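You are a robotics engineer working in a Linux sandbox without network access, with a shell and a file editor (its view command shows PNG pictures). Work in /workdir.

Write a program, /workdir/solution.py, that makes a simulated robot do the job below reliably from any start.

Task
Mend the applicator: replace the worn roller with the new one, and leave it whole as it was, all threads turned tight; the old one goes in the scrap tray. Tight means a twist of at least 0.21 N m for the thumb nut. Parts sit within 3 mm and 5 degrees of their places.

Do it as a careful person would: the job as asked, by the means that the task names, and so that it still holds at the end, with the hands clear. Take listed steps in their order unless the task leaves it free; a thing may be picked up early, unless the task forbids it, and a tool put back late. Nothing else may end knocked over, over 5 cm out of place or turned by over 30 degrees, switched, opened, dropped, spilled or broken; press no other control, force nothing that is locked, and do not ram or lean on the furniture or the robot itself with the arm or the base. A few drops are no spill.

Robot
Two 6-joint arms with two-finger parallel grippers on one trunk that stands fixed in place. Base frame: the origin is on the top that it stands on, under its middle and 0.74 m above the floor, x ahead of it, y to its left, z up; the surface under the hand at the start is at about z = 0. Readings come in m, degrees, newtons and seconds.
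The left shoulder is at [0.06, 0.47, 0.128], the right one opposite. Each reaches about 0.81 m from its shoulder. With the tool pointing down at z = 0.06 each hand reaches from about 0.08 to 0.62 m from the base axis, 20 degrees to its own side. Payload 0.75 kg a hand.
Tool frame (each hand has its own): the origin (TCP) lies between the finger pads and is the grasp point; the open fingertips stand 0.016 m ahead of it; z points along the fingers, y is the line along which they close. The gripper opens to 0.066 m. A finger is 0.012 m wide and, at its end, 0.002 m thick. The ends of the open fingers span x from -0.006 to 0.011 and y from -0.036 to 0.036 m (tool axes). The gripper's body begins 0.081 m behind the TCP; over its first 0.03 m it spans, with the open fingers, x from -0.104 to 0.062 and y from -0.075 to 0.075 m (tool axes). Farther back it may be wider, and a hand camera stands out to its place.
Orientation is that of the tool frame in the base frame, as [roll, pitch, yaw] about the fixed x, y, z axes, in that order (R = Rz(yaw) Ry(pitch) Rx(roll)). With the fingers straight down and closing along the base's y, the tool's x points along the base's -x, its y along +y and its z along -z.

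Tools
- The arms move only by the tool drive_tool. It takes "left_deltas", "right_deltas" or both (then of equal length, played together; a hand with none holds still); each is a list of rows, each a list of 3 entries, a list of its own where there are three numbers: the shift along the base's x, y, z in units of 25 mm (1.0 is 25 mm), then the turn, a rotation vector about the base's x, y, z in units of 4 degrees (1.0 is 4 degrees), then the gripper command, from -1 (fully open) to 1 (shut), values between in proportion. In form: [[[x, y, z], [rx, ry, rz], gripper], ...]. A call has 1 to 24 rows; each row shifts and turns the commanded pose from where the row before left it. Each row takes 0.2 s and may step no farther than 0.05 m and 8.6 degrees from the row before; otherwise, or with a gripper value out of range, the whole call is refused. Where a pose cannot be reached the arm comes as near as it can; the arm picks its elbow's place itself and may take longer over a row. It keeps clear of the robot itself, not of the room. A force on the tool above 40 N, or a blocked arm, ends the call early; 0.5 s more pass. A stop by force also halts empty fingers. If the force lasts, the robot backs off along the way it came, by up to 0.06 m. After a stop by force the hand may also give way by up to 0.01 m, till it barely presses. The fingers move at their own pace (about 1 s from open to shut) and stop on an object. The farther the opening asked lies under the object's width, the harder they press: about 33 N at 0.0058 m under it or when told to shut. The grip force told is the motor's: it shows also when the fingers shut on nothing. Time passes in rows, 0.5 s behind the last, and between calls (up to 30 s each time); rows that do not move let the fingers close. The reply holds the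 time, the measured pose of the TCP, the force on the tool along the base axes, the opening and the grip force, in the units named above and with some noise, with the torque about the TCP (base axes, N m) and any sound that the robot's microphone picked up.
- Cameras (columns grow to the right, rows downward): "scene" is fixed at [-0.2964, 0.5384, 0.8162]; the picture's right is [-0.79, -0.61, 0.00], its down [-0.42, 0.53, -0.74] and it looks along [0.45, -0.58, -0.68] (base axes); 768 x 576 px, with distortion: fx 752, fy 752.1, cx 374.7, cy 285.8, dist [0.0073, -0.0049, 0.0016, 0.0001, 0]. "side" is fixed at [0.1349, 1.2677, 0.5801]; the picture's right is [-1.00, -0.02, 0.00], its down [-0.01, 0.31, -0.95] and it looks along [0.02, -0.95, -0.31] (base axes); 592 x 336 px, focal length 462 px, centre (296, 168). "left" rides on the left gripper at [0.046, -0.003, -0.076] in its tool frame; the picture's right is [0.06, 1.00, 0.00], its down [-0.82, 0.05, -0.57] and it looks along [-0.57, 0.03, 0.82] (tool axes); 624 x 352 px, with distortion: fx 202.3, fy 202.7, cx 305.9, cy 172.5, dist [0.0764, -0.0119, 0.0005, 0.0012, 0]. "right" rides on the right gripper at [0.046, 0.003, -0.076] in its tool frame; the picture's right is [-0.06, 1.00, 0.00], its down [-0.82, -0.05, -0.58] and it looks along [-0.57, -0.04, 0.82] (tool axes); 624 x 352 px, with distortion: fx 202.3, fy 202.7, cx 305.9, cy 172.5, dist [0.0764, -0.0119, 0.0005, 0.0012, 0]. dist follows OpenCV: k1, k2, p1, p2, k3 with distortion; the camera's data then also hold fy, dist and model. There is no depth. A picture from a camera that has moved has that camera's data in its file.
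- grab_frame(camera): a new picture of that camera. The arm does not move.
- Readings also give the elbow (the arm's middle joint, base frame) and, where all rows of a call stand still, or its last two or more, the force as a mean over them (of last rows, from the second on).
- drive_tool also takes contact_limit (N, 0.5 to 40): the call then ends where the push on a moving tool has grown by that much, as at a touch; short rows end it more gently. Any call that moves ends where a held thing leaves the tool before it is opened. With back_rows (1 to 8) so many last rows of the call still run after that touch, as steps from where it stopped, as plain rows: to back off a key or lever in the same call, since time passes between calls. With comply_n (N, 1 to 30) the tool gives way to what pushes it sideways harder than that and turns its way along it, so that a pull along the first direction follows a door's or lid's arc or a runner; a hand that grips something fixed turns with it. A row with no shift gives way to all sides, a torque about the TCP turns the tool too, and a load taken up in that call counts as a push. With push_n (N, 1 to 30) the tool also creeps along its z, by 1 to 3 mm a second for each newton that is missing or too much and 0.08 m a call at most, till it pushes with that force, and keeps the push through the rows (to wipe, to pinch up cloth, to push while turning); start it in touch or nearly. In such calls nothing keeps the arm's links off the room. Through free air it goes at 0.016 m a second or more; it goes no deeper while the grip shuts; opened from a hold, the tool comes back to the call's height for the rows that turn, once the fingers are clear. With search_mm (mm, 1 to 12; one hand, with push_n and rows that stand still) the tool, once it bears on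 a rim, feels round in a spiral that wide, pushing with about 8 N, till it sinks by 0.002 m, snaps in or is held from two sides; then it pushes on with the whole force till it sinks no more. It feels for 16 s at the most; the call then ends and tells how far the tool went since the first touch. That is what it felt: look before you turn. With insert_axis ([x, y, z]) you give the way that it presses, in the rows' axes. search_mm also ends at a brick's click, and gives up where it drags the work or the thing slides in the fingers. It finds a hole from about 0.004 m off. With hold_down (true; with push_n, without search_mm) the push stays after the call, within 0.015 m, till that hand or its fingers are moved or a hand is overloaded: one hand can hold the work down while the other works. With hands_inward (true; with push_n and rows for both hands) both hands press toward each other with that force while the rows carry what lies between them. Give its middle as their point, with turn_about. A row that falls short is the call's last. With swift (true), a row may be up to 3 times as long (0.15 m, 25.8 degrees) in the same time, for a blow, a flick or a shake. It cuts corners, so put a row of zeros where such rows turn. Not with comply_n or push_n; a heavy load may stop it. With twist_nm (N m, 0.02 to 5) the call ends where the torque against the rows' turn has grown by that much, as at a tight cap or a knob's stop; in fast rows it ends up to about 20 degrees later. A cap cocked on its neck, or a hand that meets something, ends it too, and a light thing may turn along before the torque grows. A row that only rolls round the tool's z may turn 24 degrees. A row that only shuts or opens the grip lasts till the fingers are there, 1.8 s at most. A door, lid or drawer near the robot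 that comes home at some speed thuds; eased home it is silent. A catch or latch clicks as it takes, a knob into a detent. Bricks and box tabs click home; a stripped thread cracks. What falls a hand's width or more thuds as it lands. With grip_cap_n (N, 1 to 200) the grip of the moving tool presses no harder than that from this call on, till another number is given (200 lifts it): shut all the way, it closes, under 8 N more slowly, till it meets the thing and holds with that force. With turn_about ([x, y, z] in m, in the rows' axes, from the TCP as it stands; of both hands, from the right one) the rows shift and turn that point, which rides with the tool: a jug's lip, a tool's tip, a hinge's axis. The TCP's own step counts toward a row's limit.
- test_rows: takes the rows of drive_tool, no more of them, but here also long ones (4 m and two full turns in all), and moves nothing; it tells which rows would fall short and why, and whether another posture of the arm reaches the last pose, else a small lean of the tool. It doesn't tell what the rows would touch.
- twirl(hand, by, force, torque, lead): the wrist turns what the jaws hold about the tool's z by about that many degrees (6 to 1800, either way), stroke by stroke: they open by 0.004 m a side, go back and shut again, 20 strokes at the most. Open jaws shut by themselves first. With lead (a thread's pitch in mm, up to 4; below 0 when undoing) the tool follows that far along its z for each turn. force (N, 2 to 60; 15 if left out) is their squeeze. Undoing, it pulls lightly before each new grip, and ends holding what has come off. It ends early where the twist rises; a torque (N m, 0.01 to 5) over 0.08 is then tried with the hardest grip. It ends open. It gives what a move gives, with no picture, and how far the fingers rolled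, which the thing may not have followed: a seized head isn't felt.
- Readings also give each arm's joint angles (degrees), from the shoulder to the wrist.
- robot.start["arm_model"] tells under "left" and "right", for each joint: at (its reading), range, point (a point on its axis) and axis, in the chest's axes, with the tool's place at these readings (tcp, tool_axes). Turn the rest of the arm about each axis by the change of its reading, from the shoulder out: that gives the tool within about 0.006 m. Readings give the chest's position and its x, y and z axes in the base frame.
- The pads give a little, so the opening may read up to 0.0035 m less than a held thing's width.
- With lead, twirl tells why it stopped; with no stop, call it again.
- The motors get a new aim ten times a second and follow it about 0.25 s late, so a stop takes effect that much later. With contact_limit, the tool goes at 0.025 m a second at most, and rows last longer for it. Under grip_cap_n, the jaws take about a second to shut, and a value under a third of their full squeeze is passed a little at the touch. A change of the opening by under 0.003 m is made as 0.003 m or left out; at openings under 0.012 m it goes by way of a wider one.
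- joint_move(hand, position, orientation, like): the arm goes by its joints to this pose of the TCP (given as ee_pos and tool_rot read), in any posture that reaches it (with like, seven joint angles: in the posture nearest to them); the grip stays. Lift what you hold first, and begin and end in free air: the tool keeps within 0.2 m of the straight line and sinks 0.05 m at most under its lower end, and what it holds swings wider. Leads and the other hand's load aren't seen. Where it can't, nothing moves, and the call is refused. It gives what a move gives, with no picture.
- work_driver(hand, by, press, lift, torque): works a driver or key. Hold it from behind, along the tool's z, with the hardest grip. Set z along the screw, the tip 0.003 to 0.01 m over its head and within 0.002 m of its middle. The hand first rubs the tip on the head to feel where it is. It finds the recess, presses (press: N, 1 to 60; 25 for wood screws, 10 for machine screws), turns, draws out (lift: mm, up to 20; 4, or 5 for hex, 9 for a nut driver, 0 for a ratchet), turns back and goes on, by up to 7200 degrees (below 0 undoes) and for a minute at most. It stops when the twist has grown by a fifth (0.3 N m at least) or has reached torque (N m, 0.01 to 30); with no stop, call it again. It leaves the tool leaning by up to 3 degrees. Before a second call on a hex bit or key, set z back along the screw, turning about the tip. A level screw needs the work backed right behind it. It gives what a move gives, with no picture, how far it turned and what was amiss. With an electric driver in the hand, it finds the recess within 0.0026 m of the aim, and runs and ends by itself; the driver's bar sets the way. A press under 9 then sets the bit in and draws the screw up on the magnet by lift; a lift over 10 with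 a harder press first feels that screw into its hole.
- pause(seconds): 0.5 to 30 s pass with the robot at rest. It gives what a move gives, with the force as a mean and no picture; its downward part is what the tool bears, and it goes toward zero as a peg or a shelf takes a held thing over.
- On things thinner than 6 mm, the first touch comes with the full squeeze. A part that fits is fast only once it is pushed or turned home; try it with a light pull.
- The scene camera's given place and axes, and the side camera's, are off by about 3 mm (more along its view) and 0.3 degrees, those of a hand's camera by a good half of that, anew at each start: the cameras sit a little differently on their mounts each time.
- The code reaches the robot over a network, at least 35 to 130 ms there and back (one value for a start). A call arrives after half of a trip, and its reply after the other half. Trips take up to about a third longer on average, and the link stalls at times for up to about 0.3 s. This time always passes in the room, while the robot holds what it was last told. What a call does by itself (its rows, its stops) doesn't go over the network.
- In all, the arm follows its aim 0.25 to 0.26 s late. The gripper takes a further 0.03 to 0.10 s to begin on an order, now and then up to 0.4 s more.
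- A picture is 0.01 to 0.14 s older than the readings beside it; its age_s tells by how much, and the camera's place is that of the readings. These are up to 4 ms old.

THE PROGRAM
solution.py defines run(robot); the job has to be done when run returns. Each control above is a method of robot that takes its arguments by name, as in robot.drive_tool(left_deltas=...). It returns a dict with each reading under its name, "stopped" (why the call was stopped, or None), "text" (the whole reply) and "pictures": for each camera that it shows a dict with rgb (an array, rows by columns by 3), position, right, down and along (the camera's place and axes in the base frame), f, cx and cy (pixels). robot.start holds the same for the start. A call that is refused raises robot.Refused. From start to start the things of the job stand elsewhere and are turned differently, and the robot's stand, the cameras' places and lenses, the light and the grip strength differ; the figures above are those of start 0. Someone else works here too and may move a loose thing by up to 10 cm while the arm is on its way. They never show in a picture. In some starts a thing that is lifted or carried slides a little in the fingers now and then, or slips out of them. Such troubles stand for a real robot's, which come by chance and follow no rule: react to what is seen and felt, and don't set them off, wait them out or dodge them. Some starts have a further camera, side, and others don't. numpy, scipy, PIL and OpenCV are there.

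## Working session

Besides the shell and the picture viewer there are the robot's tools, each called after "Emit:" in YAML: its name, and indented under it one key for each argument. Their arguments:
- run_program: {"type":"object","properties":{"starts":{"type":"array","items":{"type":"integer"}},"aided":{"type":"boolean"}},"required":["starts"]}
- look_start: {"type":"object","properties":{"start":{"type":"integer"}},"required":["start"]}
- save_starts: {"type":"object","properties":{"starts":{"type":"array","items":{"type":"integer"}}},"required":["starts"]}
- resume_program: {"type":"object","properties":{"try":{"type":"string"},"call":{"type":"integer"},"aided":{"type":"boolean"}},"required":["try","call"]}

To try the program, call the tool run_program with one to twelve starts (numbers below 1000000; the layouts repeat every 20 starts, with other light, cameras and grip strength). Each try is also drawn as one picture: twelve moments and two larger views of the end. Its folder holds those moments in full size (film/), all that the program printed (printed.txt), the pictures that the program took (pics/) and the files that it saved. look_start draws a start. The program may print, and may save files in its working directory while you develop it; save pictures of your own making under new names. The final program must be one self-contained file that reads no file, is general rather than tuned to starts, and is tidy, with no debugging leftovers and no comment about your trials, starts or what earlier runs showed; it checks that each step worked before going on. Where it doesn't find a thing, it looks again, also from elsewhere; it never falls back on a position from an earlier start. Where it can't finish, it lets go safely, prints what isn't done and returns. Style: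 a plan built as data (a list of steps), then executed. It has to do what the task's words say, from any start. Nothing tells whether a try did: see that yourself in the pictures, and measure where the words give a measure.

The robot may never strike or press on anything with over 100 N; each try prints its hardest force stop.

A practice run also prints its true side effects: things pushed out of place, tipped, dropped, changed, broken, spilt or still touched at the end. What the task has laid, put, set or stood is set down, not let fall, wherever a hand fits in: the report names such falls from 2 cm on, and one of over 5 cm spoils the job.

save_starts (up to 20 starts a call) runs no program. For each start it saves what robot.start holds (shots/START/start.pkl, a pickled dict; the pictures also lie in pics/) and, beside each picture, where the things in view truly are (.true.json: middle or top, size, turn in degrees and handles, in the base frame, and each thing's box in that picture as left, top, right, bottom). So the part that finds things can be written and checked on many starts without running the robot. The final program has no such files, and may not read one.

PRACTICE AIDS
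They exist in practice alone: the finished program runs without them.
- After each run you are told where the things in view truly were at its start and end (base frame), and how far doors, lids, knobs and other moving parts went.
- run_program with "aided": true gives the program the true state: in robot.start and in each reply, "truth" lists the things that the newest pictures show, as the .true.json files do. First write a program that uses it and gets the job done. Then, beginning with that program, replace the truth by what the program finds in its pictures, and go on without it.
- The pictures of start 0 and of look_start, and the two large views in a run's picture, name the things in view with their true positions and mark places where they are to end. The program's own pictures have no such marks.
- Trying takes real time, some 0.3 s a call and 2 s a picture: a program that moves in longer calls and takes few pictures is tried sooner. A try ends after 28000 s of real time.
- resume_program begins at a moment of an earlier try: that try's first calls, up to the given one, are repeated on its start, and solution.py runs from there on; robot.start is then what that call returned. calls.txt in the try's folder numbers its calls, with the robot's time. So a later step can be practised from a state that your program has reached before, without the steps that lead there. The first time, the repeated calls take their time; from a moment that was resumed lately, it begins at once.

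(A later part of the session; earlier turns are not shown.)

View /workdir/view/m.png

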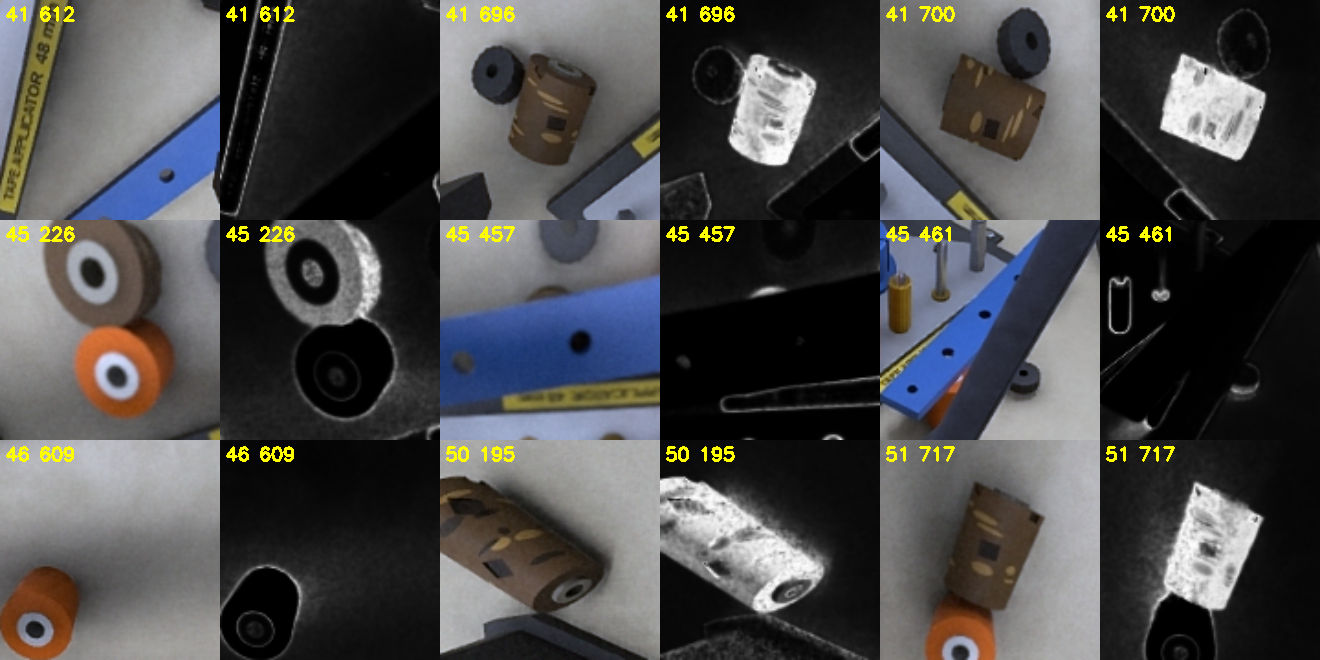

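```bash
cd /workdir && ls && wc -l src/* && cat build.py && cat src/a_head* src/b_geom* src/b2_model*
```

```text
__pycache__
an1.py
an2.py
an3.py
an4.py
build.py
cv.py
dev.py
dev0.py
drop.py
ed.py
exp1.py
exp2.py
exp3.py
exp4.py
exp5.py
exp6.py
fake.py
fdrop.py
fing.py
fing2.py
geo.pkl
geo0.py
geofit.py
harness.py
hb.py
hb.sh
hv.py
kin0.py
lg.sh
lib.py
lib_v0.py
lib_v1.py
lib_v2.py
mont.py
mount.pkl
pics
rp.py
runs
sh.py
shots
sol_dev.py
solution.py
src
src_v0
src_v1
src_v2
src_v3
src_v4
start0
t1.py
t10.py
t11.py
t12.py
t13.py
t14.py
t15.py
t16.py
t17.py
t2.py
t3.py
t4.py
t5.py
t6.py
t7.py
t8.py
t9.py
tints.py
tr.py
v5.pkl
view
why.py
   16 src/a_head.py
  158 src/b2_model.py
  243 src/b_geom.py
  272 src/c_view.py
  370 src/d_hand.py
  311 src/e_bench.py
  308 src/f_moves.py
  277 src/g_job.py
    1 src/order.txt
 1956 total
import glob,sys
def build(out='/workdir/lib.py'):
    open(out,'w').write(''.join(open(f).read() for f in ORDER()).rstrip('\n')+'\n')
def ORDER():
    return ['/workdir/src/'+n+'.py' for n in open('/workdir/src/order.txt').read().split()]
if __name__=='__main__': build(*sys.argv[1:])
"""Replace the worn roller of a tape applicator.

The arms' own readings are off by millimetres and degrees, so every hand
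position that matters is measured in the hand camera, by fitting solid models
of the applicator and its parts to the picture.  All lengths are in metres.
"""
from contextlib import suppress
from dataclasses import dataclass, field
from functools import cached_property
from itertools import islice, product

import cv2
import numpy as np
from scipy.optimize import least_squares
from scipy.spatial.transform import Rotation


# ---------------------------------------------------------------- poses

UP = np.array([0.0, 0.0, 1.0])
MM_DEGREES = np.array([1e-3, 1e-3, 1e-3, 1.0, 1.0, 1.0])


def pose(position=(0, 0, 0), axes=None):
    matrix = np.eye(4)
    matrix[:3, 3] = position
    if axes is not None:
        matrix[:3, :3] = axes
    return matrix


def turn(vector):
    """The rotation matrix of a rotation vector in degrees."""
    return Rotation.from_rotvec(vector, degrees=True).as_matrix()


def turn_vector(axes):
    return Rotation.from_matrix(axes).as_rotvec(degrees=True)


def upright(position, yaw=0.0):
    return pose(position, turn([0, 0, yaw]))


def fingers_down(position, yaw):
    """The tool pointing down; at yaw 0 the fingers close along y and the camera looks toward +x."""
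    return pose(position, turn([0, 0, yaw]) @ np.diag([-1.0, 1.0, -1.0]))


def inverse(matrix):
    return pose(-matrix[:3, :3].T @ matrix[:3, 3], matrix[:3, :3].T)


def carry(matrix, points):
    return np.asarray(points, float) @ matrix[:3, :3].T + matrix[:3, 3]


def nudge(step):
    """The pose of a shift (m) and a rotation vector (degrees)."""
    return pose(step[:3], turn(step[3:]))


def shifted(matrix, step):
    """A pose moved by a shift and a turn about its own origin, both in base axes."""
    return pose(matrix[:3, 3] + step[:3], turn(step[3:]) @ matrix[:3, :3])


def gap(goal, matrix):
    """The step for which shifted(matrix, step) is goal."""
    return np.r_[goal[:3, 3] - matrix[:3, 3], turn_vector(goal[:3, :3] @ matrix[:3, :3].T)]


def raised(matrix, height):
    return pose((0, 0, height)) @ matrix


def rising(tool):
    """The steepest way up on which the tool's fingers don't move along their line of closing."""
    return unit(UP - tool[2, 1] * tool[:3, 1])


def backed(tool, distance):
    return pose(distance * rising(tool)) @ tool


def spun(matrix, angle):
    """A pose turned about the vertical through its origin."""
    return shifted(matrix, np.r_[0, 0, 0, 0, 0, angle])


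def apart(first, second):
    return np.linalg.norm(first[:3, 3] - second[:3, 3])


def yaw_of(matrix):
    return np.degrees(np.arctan2(-matrix[0, 1], matrix[1, 1]))


def tilt_of(matrix):
    return np.degrees(np.arccos(np.clip(matrix[2, 2], -1, 1)))


def wrap(angle, period=360.0):
    return (angle + period / 2) % period - period / 2


def unit(vectors):
    return vectors / np.maximum(np.linalg.norm(vectors, axis=-1, keepdims=True), 1e-12)


# ---------------------------------------------------------------- solid models

@dataclass
class Solid:
    """An upright cylinder (centre, radius) or convex prism (corners, anticlockwise)."""
    tint: str
    low: float
    high: float
    centre: tuple = (0.0, 0.0)
    radius: float = 0.0
    corners: np.ndarray = None
    sharp: bool = True      # whether its outline is exact enough to be measured

    def sides(self):
        run = np.roll(self.corners, -1, axis=0) - self.corners
        return run, unit(run[:, ::-1] * [1, -1])

    def aside(self, points):
        """How far the points lie outside the solid's ground plan; below zero within it."""
        if self.corners is None:
            return np.linalg.norm(points[..., :2] - self.centre, axis=-1) - self.radius
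        outward = self.sides()[1]
        return (points[..., :2] @ outward.T - (self.corners * outward).sum(1)).max(-1)

    def distance(self, points):
        return np.maximum(self.aside(points), np.maximum(self.low - points[..., 2], points[..., 2] - self.high))

    def hit(self, eye, rays):
        """How far each ray goes before it meets the solid (inf if never)."""
        with np.errstate(divide="ignore", invalid="ignore"):
            ends = (np.array([[self.low], [self.high]]) - eye[2]) / rays[:, 2]
            near, far = ends.min(0), ends.max(0)
            if self.corners is None:
                offset = eye[:2] - self.centre
                a, b = (rays[:, :2] ** 2).sum(1), rays[:, :2] @ offset
                root = np.sqrt(b * b - a * (offset @ offset - self.radius ** 2))
                near, far = np.maximum(near, (-b - root) / a), np.minimum(far, (-b + root) / a)
            else:
                outward = self.sides()[1]
                speed = rays[:, :2] @ outward.T
                reach = ((self.corners - eye[:2]) * outward).sum(1) / speed
                near = np.maximum(near, np.where(speed < 0, reach, -np.inf).max(1))
                far = np.minimum(far, np.where(speed >= 0, reach, np.inf).min(1))
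            return np.where((near <= far) & (near > 0), near, np.inf)

    def rim(self, spacing):
        """Points round its ground plan, and the outward direction at each."""
        if self.corners is None:
            count = max(12, int(2 * np.pi * self.radius / spacing))
            angles = np.arange(count) * 2 * np.pi / count
            outward = np.c_[np.cos(angles), np.sin(angles)]
            return self.centre + self.radius * outward, outward
        run, normals = self.sides()
        counts = (np.linalg.norm(run, axis=1) / spacing).astype(int)
        side = np.repeat(np.arange(len(run)), counts)
        share = np.concatenate([(np.arange(n) + 0.5) / max(n, 1) for n in counts])
        return self.corners[side] + share[:, None] * run[side], normals[side]

    def skin(self, spacing):
        """Evenly spread points on its surface, each with its outward direction (rows of six numbers)."""
        rim, outward = self.rim(spacing)
        face = np.mgrid[-40:41, -40:41].reshape(2, -1).T * spacing
        face = face[self.aside(face) < 0]
        count = round((self.high - self.low) / spacing)
        heights = self.low + (np.arange(count) + 0.5) / max(count, 1) * (self.high - self.low)
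        return ([(*point, z, *way, 0) for point, way in zip(rim, outward) for z in heights]
                + [(*point, z, 0, 0, way) for point in face for z, way in ((self.low, -1), (self.high, 1))])

    def outline(self, eye, spacing):
        """Points on the silhouette as seen from eye, and its direction at each."""
        rim, outward = self.rim(spacing)
        if self.corners is None:
            offset = eye[:2] - self.centre
            spread = np.arccos(min(1.0, self.radius / max(np.hypot(*offset), 1e-9)))
            angles = np.arctan2(offset[1], offset[0]) + np.array([-spread, spread])
            posts = self.centre + self.radius * np.c_[np.cos(angles), np.sin(angles)]
            posts = posts if spread > 0 else posts[:0]
        else:
            seen = ((eye[:2] - self.corners) * self.sides()[1]).sum(1) > 0
            posts = self.corners[seen != np.roll(seen, 1)]
        seen = ((eye[:2] - rim) * outward).sum(1) > 0
        along = np.c_[-outward[:, 1], outward[:, 0], np.zeros(len(rim))]
        points, directions = [], []
        for height, face_seen in ((self.high, eye[2] > self.high), (self.low, eye[2] < self.low)):
            keep = seen != face_seen
            points.append(np.c_[rim[keep], np.full(keep.sum(), height)])
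            directions.append(along[keep])
        heights = np.arange(self.low + spacing / 2, self.high, spacing)
        for post in posts:
            points.append(np.c_[np.tile(post, (len(heights), 1)), heights])
            directions.append(np.tile(UP, (len(heights), 1)))
        return np.vstack(points), np.vstack(directions)


def block(tint, low, high, xs, ys, sharp=True):
    corners = [(xs[0], ys[0]), (xs[1], ys[0]), (xs[1], ys[1]), (xs[0], ys[1])]
    return Solid(tint, low, high, corners=np.array(corners), sharp=sharp)


def octagon(x, y, cut):
    """The corners of a rectangle with the given half sides, whose own corners are cut off."""
    half = np.array([(x, y - cut), (x - cut, y), (cut - x, y), (-x, y - cut)])
    return np.vstack([half, -half])


def ring(tint, low, high, outer, inner):
    return [Solid(tint, low, high, corners=np.array([outer[n - 1], outer[n], inner[n], inner[n - 1]]))
            for n in range(len(outer))]


def mark(tint, height, centre, radius, sharp=True):
    """A round hole or inlay, as a flat disc on the face that bears it."""
    return Solid(tint, height - 1e-5, height + 1e-5, centre, radius, sharp=sharp)


@dataclass(eq=False)
class Body:
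    solids: list
    pose: np.ndarray

    def extent(self):
        """How far it reaches from its origin along x, y and z."""
        return np.max([np.r_[np.abs(solid.centre) + solid.radius if solid.corners is None
                             else np.abs(solid.corners).max(0), solid.high] for solid in self.solids], axis=0)

    def distance(self, points):
        local = carry(inverse(self.pose), points)
        return np.min([solid.distance(local) for solid in self.solids], axis=0)


def clearance(bodies, points):
    return np.min([body.distance(points) for body in bodies], axis=0)


def cast(bodies, eye, rays):
    """For each ray the distance to what it meets first, and that thing's tint and body."""
    with np.errstate(divide="ignore"):
        depth = np.where(rays[:, 2] < 0, -eye[2] / rays[:, 2], 9.0)
    tints, owner = np.full(len(rays), TINT_NUMBER["table"]), np.full(len(rays), -1)
    for number, body in enumerate(bodies):
        local_eye, local_rays = carry(inverse(body.pose), eye), rays @ body.pose[:3, :3]
        x, y, z = body.extent()
        box = block("table", -0.001, z + 0.001, (-x, x), (-y, y))
        near = np.flatnonzero(np.isfinite(box.hit(local_eye, local_rays)) | (box.distance(local_eye) <= 0))
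        for solid in body.solids:
            distance = solid.hit(local_eye, local_rays[near])
            first = (distance < depth[near]) | (np.isfinite(distance) & (owner[near] < 0))
            depth[near[first]], tints[near[first]], owner[near[first]] = distance[first], TINT_NUMBER[solid.tint], number
    return depth, tints, owner

# ---------------------------------------------------------------- what the things look like

TINTS = {   # brightness, warmth and greenness relative to the table, and the spread of each
    "table": ((-0.05, 0.0, 0.0), (0.3, 0.022, 0.013)),
    "board": ((-0.85, -0.068, -0.017), (0.25, 0.028, 0.015)),
    "grey": ((-0.25, -0.076, -0.02), (0.35, 0.028, 0.015)),
    "dark": ((-1.25, -0.055, -0.017), (0.45, 0.035, 0.015)),
    "hole": ((-2.0, -0.08, -0.02), (0.7, 0.15, 0.04)),
    "blue": ((-0.55, -0.31, -0.063), (0.5, 0.08, 0.022)),
    "yellow": ((-0.3, 0.21, 0.083), (0.3, 0.06, 0.03)),
    "orange": ((-0.65, 0.44, -0.05), (0.5, 0.075, 0.025)),
    "white": ((0.2, -0.02, -0.019), (0.3, 0.05, 0.018)),
    "steel": ((-0.6, -0.07, -0.02), (0.7, 0.04, 0.018)),
    "brass": ((-1.0, 0.27, 0.048), (0.5, 0.09, 0.025)),
    "brown": ((-1.3, 0.135, 0.004), (0.5, 0.055, 0.02)),
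    "red": ((-0.85, 0.31, -0.17), (0.45, 0.1, 0.05)),
}
TINT_NUMBER = {name: number for number, name in enumerate(TINTS)}
TINT_MEAN, TINT_SPREAD = np.array(list(TINTS.values()), np.float32).transpose(1, 0, 2)
SHADE_WEIGHT = np.array([1.0, 4.0, 4.0], np.float32)
EDGE_NOISE = 0.7    # pixels
GOOD_MATCH = 0.35   # least product of the shares of outline and of colour that must be as modelled
CLEAR_MATCH = 0.75  # from this product on there is no doubt

STUD_Y, PIN_Y = 0.115, 0.06             # from the middle of the applicator, along its row of pins
ROLLER_SEAT, PLATE_SEAT, NUT_SEAT = 0.019, 0.078, 0.088
PIN_TOP, STUD_TOP = 0.086, 0.096
THREAD_PITCH = 0.00125
# A hold is good for fitting a part, for standing it up, only for moving it, or only for sliding it along.
USES = PLAIN, RIGHTING, SHIFTING, DRAGGING = range(4)
LEANING_HOLDS = [(20, 0.002), (45, 0.003), (90, 0.0), (70, 0.0), (90, 0.006), (90, 0.011), (135, 0.0095)]
# degrees, and how much farther back the fingers stay


@dataclass
class Hold:
    """A way to take a part."""
    pose: np.ndarray        # of the part, in the tool frame
    opening: float          # of the fingers round it
    use: int = PLAIN
    cost: float = 0.0


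@dataclass(eq=False)
class Kind:
    """A sort of thing: its solids, with the origin under its middle, and how it is held."""
    solids: list
    tint: str               # the colour by which it is sought
    size: tuple
    round: bool = False
    grip: float = 0.0       # how high over its foot the pads squeeze it
    depth: float = 0.0      # how far ahead of the tool point that is
    most_lean: float = 0.0  # how far the tool may lean from its axis when it is fitted
    most_offset: float = 0.02   # and how far beside the fingers its middle may then lie

    @property
    def middle(self):
        return self.size[2] / 2 * UP

    @cached_property
    def skin(self):
        """Evenly spread points on its surface, with their outward directions and tints."""
        rows = np.array([(*row, TINT_NUMBER[solid.tint]) for solid in self.solids for row in solid.skin(self.size[0] / 9)])
        rows = rows[Body(self.solids, pose()).distance(rows[:, :3] + 5e-6 * rows[:, 3:6]) > 0]
        return rows[:, :3], rows[:, 3:6], rows[:, 6].astype(int)

    def footprint(self):
        """Points along its foot; discs of its own width around them cover the foot."""
        run = (self.size[1] - self.size[0]) / 2 + (0.0 if self.round else 0.008)
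        return np.linspace(-run, run, 1 + int(run / 0.008))[:, None] * (0, 1, 0)

    def width(self, held):
        """How wide it is between the fingers when it has this pose in the tool frame."""
        return self.size[np.abs(held[1, :3]).argmax()]

    def opening(self, held, margin=0.022):
        return min(FULL_OPENING, self.width(held) + margin)

    @cached_property
    def holds(self):
        """All the ways to take it, the plainest first."""
        def way(use, cost, point=(0, 0, self.grip), yaw=90, lean=0, back=0.0, sideways=0):
            tool = pose(point, turn([0, sideways, 0])) @ fingers_down((0, 0, 0), yaw) @ pose(axes=turn([0, lean, 0]))
            return inverse(tool @ pose((0, 0, -self.depth - back))), use, cost

        if self.round:
            ways = [way(PLAIN, 0.0), way(SHIFTING, 0.01, self.middle, sideways=90)]
            ways += [way(RIGHTING if lean < 50 else SHIFTING, lean * 5e-5 + back / 2, lean=sign * lean, back=back)
                     for lean, back in LEANING_HOLDS for sign in (1, -1)]
        else:
            ways = []
            for yaw, along in product((90, -90), (0.0, 0.04, -0.04, 0.08, -0.08, 0.11, -0.11)):
                ways += [way(RIGHTING if along or lean else PLAIN, abs(along) / 10 + abs(lean) * 1e-4,
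                             (0, along, self.grip), yaw, lean, abs(lean) * 1e-4) for lean in (0, 20, -20)]
                ways.append(way(RIGHTING, 0.005 + abs(along) / 10, (0.007, along, self.grip), yaw, sideways=90))
        holds = [Hold(held, self.opening(held, margin), use, cost + extra)
                 for held, use, cost in ways for margin, extra in ((0.022, 0.0), (0.01, 0.012))]
        if self.size[2] < self.size[0]:
            holds += [Hold(inverse(fingers_down((*point[:2], self.size[2] + FINGER_REACH + 0.002), 90)), SHUT,
                           DRAGGING, 1 + abs(point[1])) for point in self.footprint()[::4]]
        return sorted(holds, key=lambda hold: hold.cost)


def roller_kind(tint):
    solids = [Solid(tint, 0.002, 0.054, radius=0.02095), Solid("white", 0.0, 0.056, radius=0.0106),
              *[mark("hole", height, (0.0, 0.0), 0.0056) for height in (0.0, 0.056)]]
    return Kind(solids, tint, (0.042, 0.042, 0.056), round=True, grip=0.044, most_lean=30.0)


ROLLER, WORN_ROLLER = roller_kind("orange"), roller_kind("brown")
NUT = Kind([Solid("dark", 0.0, 0.006, radius=0.009, sharp=False), Solid("dark", 0.006, 0.018, radius=0.0152),
            *[mark("hole", height, (0.0, 0.0), 0.004) for height in (0.0, 0.018)]], "dark", (0.031, 0.031, 0.018), round=True,
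           grip=0.012, depth=0.0085, most_lean=4.0, most_offset=0.002)
PLATE = Kind([block("blue", 0.0, 0.01, (-0.02, 0.02), (-0.135, 0.135)),
              *[mark("hole", 0.01, (0.0, y), 0.0056) for y in (-PIN_Y, 0.0, PIN_Y)],
              *[mark("hole", 0.01, (0.0, y), 0.0046, sharp=False) for y in (-STUD_Y, STUD_Y)]],
             "blue", (0.04, 0.27, 0.01), grip=0.005, depth=0.0118, most_lean=15.0)
TRAY_FLOOR = 0.004
TRAY = Kind([Solid("red", 0.001, TRAY_FLOOR, corners=octagon(0.056, 0.061, 0.006), sharp=False),
             block("white", TRAY_FLOOR, TRAY_FLOOR + 2e-4, (-0.013, 0.013), (-0.0445, 0.0445)),
             *ring("red", 0.001, 0.035, octagon(0.0585, 0.0637, 0.007), octagon(0.055, 0.06, 0.006))],
            "red", (0.12, 0.13, 0.035))
FRAME = [
    block("board", 0.0, 0.012, (-0.0443, 0.1446), (-0.1594, 0.1594)),
    block("board", 0.0, 0.0045, (0.0186, 0.0421), (-0.1819, 0.1819)),
    block("yellow", 0.012, 0.0122, (-0.0424, -0.028), (-0.0752, 0.0752)),
    Solid("grey", 0.012, 0.0167, corners=np.array(
        [(-0.0247, -0.139), (0.031, -0.139), (0.135, -0.0749), (0.135, 0.0202), (0.0605, 0.139), (-0.0247, 0.139)])),
    Solid("blue", 0.0167, 0.0216, (0.0881, -0.028), 0.0438),
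    Solid("blue", 0.0216, 0.063, (0.0881, -0.028), 0.0356),
    Solid("dark", 0.063, 0.0738, (0.0881, -0.028), 0.0107),
    Solid("brass", ROLLER_SEAT, ROLLER_SEAT + 0.056, (0.0, 0.0), 0.0105, sharp=False),
    *[Solid("steel", 0.0167, PLATE_SEAT, (0.0, y), 0.008, sharp=False) for y in (-STUD_Y, STUD_Y)],
    *[Solid("steel", PLATE_SEAT, STUD_TOP, (0.0, y), 0.004, sharp=False) for y in (-STUD_Y, STUD_Y)],
    *[Solid("steel", 0.0167, PIN_TOP, (0.0, y), 0.005, sharp=False) for y in (-PIN_Y, 0.0, PIN_Y)],
]

TRUNK = [Solid("grey", 0.0, 0.04, radius=0.047, sharp=False), Solid("dark", 0.04, 0.075, radius=0.04, sharp=False),
         Solid("dark", 0.075, 0.7, radius=0.022, sharp=False)]
ARM_BASE = [Solid("dark", 0.0, 0.015, radius=0.1, sharp=False), Solid("dark", 0.015, 0.16, radius=0.055, sharp=False),
            block("dark", 0.0, 0.05, (-0.19, -0.05), (-0.06, 0.06), sharp=False)]

# The outline of the finger on the tool's +y side, with y counted from its pad; its second to
# fourth sides are exact, the rest only covers what the finger hides.
FINGER = np.array([(0.022, 0.09, -0.043), (0.0168, 0.024, -0.0305), (0.0084, 0.0, 0.016), (-0.002, 0.0, 0.016),
                   (-0.0288, 0.0075, -0.058), (-0.029, 0.2, -0.06)])
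FINGER_REACH = 0.016    # from the tool point to the fingertips
FULL_OPENING, SHUT = 0.066, 0.0


def gripper_points(opening):
    """Points on the fingers and the gripper's body, in the tool frame."""
    fingers = [(x, side * (opening / 2 + y), FINGER_REACH - rise)
               for rise in (0.0, 0.006, 0.013, 0.021, 0.03, 0.042, 0.056, 0.075) for side in (-1, 1)
               for x in np.linspace(-0.006 - 0.33 * rise, 0.011 + 0.15 * rise, 3) for y in (0.0, 0.003 + 0.42 * rise)]
    body = [(x, y, -0.081) for x in np.linspace(-0.104, 0.062, 9) for y in np.linspace(-0.075, 0.075, 7)]
    return np.array(fingers + body)
```

```bash
cd /workdir && cat src/c_view*
```

```text
# ---------------------------------------------------------------- pictures

class Lens:
    """Maps between points in a camera's own frame and its pixels."""

    def __init__(self, picture):
        self.focal = np.array([picture["f"], picture.get("fy", picture["f"])])
        self.middle = np.array([picture["cx"], picture["cy"]]) - 0.5
        self.bend = np.asarray(picture.get("dist", np.zeros(5)), float)
        self.size = np.array(picture["rgb"].shape[1::-1])

    def distort(self, flat):
        k1, k2, p1, p2 = self.bend[:4]
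        x, y = flat[..., 0], flat[..., 1]
        r2 = np.minimum(x * x + y * y, 4.5)
        gain = 1 + k1 * r2 + k2 * r2 * r2
        return np.stack([x * gain + 2 * p1 * x * y + p2 * (r2 + 2 * x * x),
                         y * gain + 2 * p2 * x * y + p1 * (r2 + 2 * y * y)], -1)

    def project(self, points):
        flat = np.clip(points[..., :2] / np.maximum(points[..., 2:], 1e-4), -8, 8)
        return self.distort(flat) * self.focal + self.middle

    def rays(self, pixels):
        goal = (np.asarray(pixels, float) - self.middle) / self.focal
        flat = goal.copy()
        for _ in range(8):
            flat += 0.9 * (goal - self.distort(flat))
        return unit(np.concatenate([flat, np.ones_like(flat[..., :1])], -1))


def stated_pose(picture):
    axes = np.array([picture["right"], picture["down"], picture["along"]], float).T
    return pose(picture["position"], Rotation.from_matrix(axes).as_matrix())


def sample(image, pixels):
    """The image's values at pixels of any array shape, interpolated."""
    flat = np.asarray(pixels, np.float32).reshape(-1, 2)
    padded = np.resize(flat, (len(flat) // 1024 + 1, 1024, 2))
    values = cv2.remap(image, padded, None, cv2.INTER_LINEAR, borderMode=cv2.BORDER_REPLICATE)
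    return values.reshape(-1, *image.shape[2:])[:len(flat)].reshape(pixels.shape[:-1] + image.shape[2:])


def shades(colours):
    """Brightness, warmth and greenness of colours that are given relative to the table's."""
    red, green, blue = np.moveaxis(np.asarray(colours, np.float32), -1, 0)
    total = red + green + blue + 0.15
    return np.stack([np.log(total / 3.15), (red - blue) / total, (green - (red + blue) / 2) / total], -1)


def likeness(shade, tints):
    """From 0 to 1, how well shades match the numbered tints."""
    return np.exp(-0.5 * (((shade - TINT_MEAN[tints]) / TINT_SPREAD[tints]) ** 2).sum(-1))


@dataclass
class Fit:
    """How well a picture bears out a fitted pose."""
    edges: int = 0          # outline points that were found
    share: float = 0.0      # their share of those that should show
    doubt: np.ndarray = field(default_factory=lambda: np.eye(6) * 1e6)     # covariance of the step


class View:
    """One picture, with the best known pose of its camera, which may be off by unsteady degrees."""

    def __init__(self, picture, camera, hidden=None, unsteady=0.0):
        self.lens, self.camera, self.unsteady = Lens(picture), camera, unsteady
        self.rgb = picture["rgb"].astype(np.float32)
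        self.clear = np.ones(self.rgb.shape[:2], np.float32) if hidden is None else 1 - hidden.astype(np.float32)
        self.clear[[0, -2, -1]] = self.clear[:, [0, -2, -1]] = 0
        self.rgb /= self.table_colour()
        self.shade = shades(cv2.GaussianBlur(self.rgb, (0, 0), 0.6))

    def table_colour(self):
        """The commonest light, sandy colour where the camera looks at the table."""
        pixels = np.mgrid[2:self.lens.size[0]:5, 2:self.lens.size[1]:5].reshape(2, -1).T
        spots = self.on_level(pixels, 0.0)
        colours = sample(cv2.blur(self.rgb, (3, 3)), pixels) + 1
        warmth = (colours[:, 0] + colours[:, 1]) / 2 / colours[:, 2]
        sandy = (warmth > 1.04) & (warmth < 1.7) & (colours[:, 0] < 1.4 * colours[:, 1])
        sandy &= (sample(self.clear, pixels) > 0.9) & (np.abs(spots[:, :2] - (0.17, 0.0)) < (0.24, 0.55)).all(1)
        colours = np.log(colours[sandy] if sandy.sum() > 30 else colours)
        colours = colours[colours.sum(1) >= np.median(colours.sum(1))]
        middle = np.median(colours, axis=0)
        for _ in range(4):
            offset = colours - middle
            weight = np.exp(-0.5 * (offset.mean(1) / 0.15) ** 2 - 0.5 * (offset.std(1) / 0.03) ** 2) + 1e-9
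            middle = weight @ colours / weight.sum()
        return np.exp(middle).astype(np.float32)

    def pixels(self, points):
        return self.lens.project(carry(inverse(self.camera), points))

    def rays(self, pixels):
        return self.lens.rays(pixels) @ self.camera[:3, :3].T

    def on_level(self, pixels, height):
        rays, eye = self.rays(pixels), self.camera[:3, 3]
        return eye + rays * ((height - eye[2]) / np.minimum(rays[..., 2:], -1e-3))

    def shows(self, pixels):
        return sample(self.clear, pixels) > 0.99

    def probe(self, points, bodies):
        """For each point the picture's shade there, the tint that the bodies would show, and whether it is in view."""
        eye, pixels = self.camera[:3, 3], self.pixels(points)
        seen = self.shows(pixels) & ((points - eye) @ self.camera[:3, 2] > 0.02)
        tints = np.zeros(len(points), int)
        tints[seen] = cast(bodies, eye, unit(points[seen] - eye))[1]
        return sample(self.shade, pixels), tints, seen

    def agreement(self, body, others):
        """The share of the body's visible pixels that have the colours they should, unless its colour spills over."""
        pixels = self.pixels(carry(body.pose, np.mgrid[-1:2:2, -1:2:2, 0:2].reshape(3, -1).T * body.extent()))
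        low, high = np.clip([pixels.min(0) - 6, pixels.max(0) + 6], 1, self.lens.size - 2)
        pitch = max(1.0, np.sqrt(np.prod(high - low) / 4000))
        grid = np.mgrid[low[0]:high[0] + 0.1:pitch, low[1]:high[1] + 0.1:pitch]
        pixels = grid.reshape(2, -1).T
        _, tints, owner = cast([body] + others, self.camera[:3, 3], self.rays(pixels))
        shade, shown = sample(self.shade, pixels), self.shows(pixels)
        right, own = likeness(shade, tints) > 0.05, (owner == 0) & shown
        beside = pitch * cv2.distanceTransform((owner != 0).astype(np.uint8).reshape(grid.shape[1:]), cv2.DIST_L2, 3).ravel()
        border = shown & (beside > 2) & (beside < 4 + 2 * pitch)
        spilt = ~right & (likeness(shade, TINT_NUMBER[body.solids[0].tint]) > 0.05)
        return right[own].sum() / (own.sum() + 10) * (1 - spilt[border].sum() / (border.sum() + 10))

    def evidence(self, kind, others):
        """A function that tells for many poses at once how much of the picture a thing would explain there."""
        points, normals, tints = kind.skin
        pixels = np.mgrid[:self.lens.size[0]:2, :self.lens.size[1]:2].T
        eye, shade, shape = self.camera[:3, 3], self.shade[::2, ::2], pixels.shape[:2]
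        depth, expected, owner = (part.reshape(shape) for part in cast(others, eye, self.rays(pixels).reshape(-1, 3)))
        depth, expected = np.where(owner < 0, np.inf, depth + 0.01), likeness(shade, expected) ** 0.5
        own, tints = np.unique(tints, return_inverse=True)
        own = np.stack([likeness(shade, tint) ** 0.5 for tint in own])
        votes = (own / (own + expected + 0.1) - 0.45) * self.clear[::2, ::2]

        def explained(poses):
            axes = poses[:, :3, :3].transpose(0, 2, 1)
            spots = points @ axes + poses[:, None, :3, 3]
            far = np.linalg.norm(spots - eye, axis=-1)
            area = np.maximum(((eye - spots) * (normals @ axes)).sum(-1), 0) / far ** 3
            column, row = np.moveaxis(np.clip(np.rint(self.pixels(spots) / 2), 0, (shape[1] - 1, shape[0] - 1)).astype(int), -1, 0)
            return (votes[tints, row, column] * area * (far < depth[row, column])).sum(1)

        return explained

    def outline(self, bodies, others):
        """Visible outline points of the bodies, their normals in the picture and the tints on both sides."""
        eye = self.camera[:3, 3]
        points, directions = [np.zeros((0, 3))], [np.zeros((0, 3))]
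        for body in bodies:
            local_eye = carry(inverse(body.pose), eye)
            spacing = np.clip(2.5 * np.linalg.norm(local_eye) / self.lens.focal[0], 0.001, 0.003)
            for solid in body.solids:
                if solid.sharp:
                    found, along = solid.outline(local_eye, spacing)
                    points.append(carry(body.pose, found))
                    directions.append(along @ body.pose[:3, :3].T)
        points, directions = np.vstack(points), np.vstack(directions)
        pixels = self.pixels(points)
        keep = self.shows(pixels) & ((points - eye) @ self.camera[:3, 2] > 0.02)
        points, directions, pixels = points[keep], directions[keep], pixels[keep]
        normals = unit(self.pixels(points + 1e-4 * directions) - pixels)[:, ::-1] * [1, -1]
        probes = pixels + np.array([-2.0, -0.2, 0.2, 2.0])[:, None, None] * normals
        depth, tints, _ = cast(bodies + others, eye, self.rays(probes.reshape(-1, 2)))
        depth, tints = depth.reshape(4, -1), tints.reshape(4, -1)
        keep = (tints[0] == tints[1]) & (tints[2] == tints[3]) & (tints[1] != tints[2])
        keep &= depth[1:3].max(0) > np.linalg.norm(points - eye, axis=1) - 0.002
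        keep &= self.shows(probes).all(0)
        return points[keep], normals[keep], tints[0, keep], tints[3, keep]

    def edges(self, pixels, normals, before, after, reach):
        """Where along each normal the one tint gives way to the other, and how surely."""
        steps = np.arange(-reach - 2, reach + 2.01, 0.5)
        line = pixels[:, None] + steps[:, None] * normals[:, None]
        across = normals[:, None, ::-1] * [0.8, -0.8]
        colours = sum(sample(self.rgb, line + k * across) for k in (-1, 0, 1)) / 3
        slope = np.linalg.norm(colours[:, 2:] - colours[:, :-2], axis=-1)
        left, slope, right = slope[:, 2:-4], slope[:, 3:-3], slope[:, 4:-2]
        shade = shades(colours)
        first, second = shade[:, :-8], shade[:, 8:]
        before, after = before[:, None], after[:, None]
        match = np.sqrt((likeness(first, before) + 0.01) * (likeness(second, after) + 0.01))
        change = ((second - first) * unit(SHADE_WEIGHT * (TINT_MEAN[after] - TINT_MEAN[before])) * SHADE_WEIGHT).sum(-1)
        score = match ** 0.5 * np.clip(change / 0.3, 0, 1) * slope / (slope + 0.08)
        score *= (slope >= left) & (slope > right) & self.shows(line[:, 4:-4])
        best = (score * np.exp(-0.5 * (steps[4:-4] / reach) ** 2)).argmax(1)
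        at = np.arange(len(best)), best
        shift = 0.25 * (right[at] - left[at]) / np.maximum(2 * slope[at] - left[at] - right[at], 1e-6)
        return pixels + (steps[4 + best] + np.clip(shift, -0.3, 0.3))[:, None] * normals, score[at]

    def coarse(self, bodies, others, pivot, spread):
        """The step about the pivot that lays the bodies best over their colours."""
        points = self.outline(bodies, others)[0]
        if len(points) < 8:
            return np.zeros(6)
        pixels = self.pixels(points)
        low, high = np.maximum(pixels.min(0) - 14, 2), np.minimum(pixels.max(0) + 14, self.lens.size - 3)
        pitch = max(1.5, np.sqrt(np.prod(high - low) / 1500))
        pixels = np.mgrid[low[0]:high[0]:pitch, low[1]:high[1]:pitch].reshape(2, -1).T
        rays, eye = self.rays(pixels), self.camera[:3, 3]
        depth, tints, owner = cast(bodies + others, eye, rays)
        own = (owner >= 0) & (owner < len(bodies))
        nearest = np.linalg.norm(pixels[:, None] - self.pixels(points[::3]), axis=-1)
        keep = own | (nearest.min(1) < 14)
        depth = np.where(own, depth, np.linalg.norm(points[::3] - eye, axis=1)[nearest.argmin(1)])
        local = carry(inverse(pivot), eye + rays * depth[:, None])[keep]
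        kinds, tints = np.unique(tints[keep], return_inverse=True)
        maps = np.stack([likeness(self.shade, kind) ** 0.5 for kind in kinds]) + 0.02
        maps = (maps / (maps.sum(0) + 0.05) - 0.3) * self.clear
        weight = np.bincount(tints)[tints] ** -0.5
        weight /= weight.sum()
        to_camera, dice = inverse(self.camera) @ pivot, np.random.default_rng(0)
        middle, scatter = np.zeros(6), np.eye(6)
        for count in (900, 300, 300, 200, 200, 200, 200):
            draws = middle + dice.normal(size=(count, 6)) @ np.linalg.cholesky(scatter).T
            draws[0] = middle
            steps = draws * spread
            moved = local @ (to_camera[:3, :3] @ turn(steps[:, 3:])).transpose(0, 2, 1)
            spots = self.lens.project(moved + carry(to_camera, steps[:, :3])[:, None])
            column, row = np.moveaxis(np.clip(np.rint(spots), 0, self.lens.size - 1).astype(int), -1, 0)
            score = maps[tints, row, column] @ weight - 0.003 * (draws ** 2).sum(1)
            best = draws[np.argsort(-score)[:20]]
            middle, scatter = best[:8].mean(0), 1.3 * np.cov(best.T) + 0.05 * scatter
        return middle * spread

    def fit(self, bodies, others, pivot, spread, search=True, by_camera=False):
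        """Move the bodies as one, about the pivot, till their outlines lie on the picture's.

        spread tells how far off they may be, along and about the pivot's axes.  With
        by_camera the bodies stay where they are, and the camera's pose is corrected instead.
        """
        spread = np.maximum(np.asarray(spread, float), 1e-7)
        camera, places = self.camera, [body.pose for body in bodies]

        def adopt(step):
            motion = pivot @ nudge(step) @ inverse(pivot)
            if by_camera:
                self.camera = inverse(motion) @ camera
            else:
                for body, place in zip(bodies, places):
                    body.pose = motion @ place
            return np.eye(4) if by_camera else motion

        step = self.coarse(bodies, others, pivot, spread) if search else np.zeros(6)
        to_camera, result = inverse(camera) @ pivot, Fit()
        for reach, slack in ((6, 2.0), (4, 1.0), (2.5, 0.6), (2, 0.4)):
            motion = adopt(step)
            points, normals, before, after = self.outline(bodies, others)
            if len(points) < 8:
                break
            found, score = self.edges(self.pixels(points), normals, before, after, reach)
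            local, weight = carry(inverse(motion @ pivot), points), np.where(score > 0.08, score, 0.0)

            def misses(trial):
                return ((self.lens.project(carry(to_camera @ nudge(trial), local)) - found) * normals).sum(1)

            for _ in range(5):
                miss = misses(step)
                slopes = np.stack([misses(step + d) - miss for d in 1e-3 * np.diag(spread)], 1) * 1e3
                trust = weight / (1 + (miss / slack) ** 2) ** 2 / EDGE_NOISE ** 2
                sureness = slopes.T @ (slopes * trust[:, None]) + np.eye(6)
                step = step - spread * np.linalg.solve(sureness, slopes.T @ (trust * miss) + step / spread)
            good = (weight > 0) & (np.abs(misses(step)) < 1.0)
            result = Fit(int(good.sum()), good.mean(), np.linalg.inv(sureness) * np.outer(spread, spread))
        adopt(step)
        return result
```

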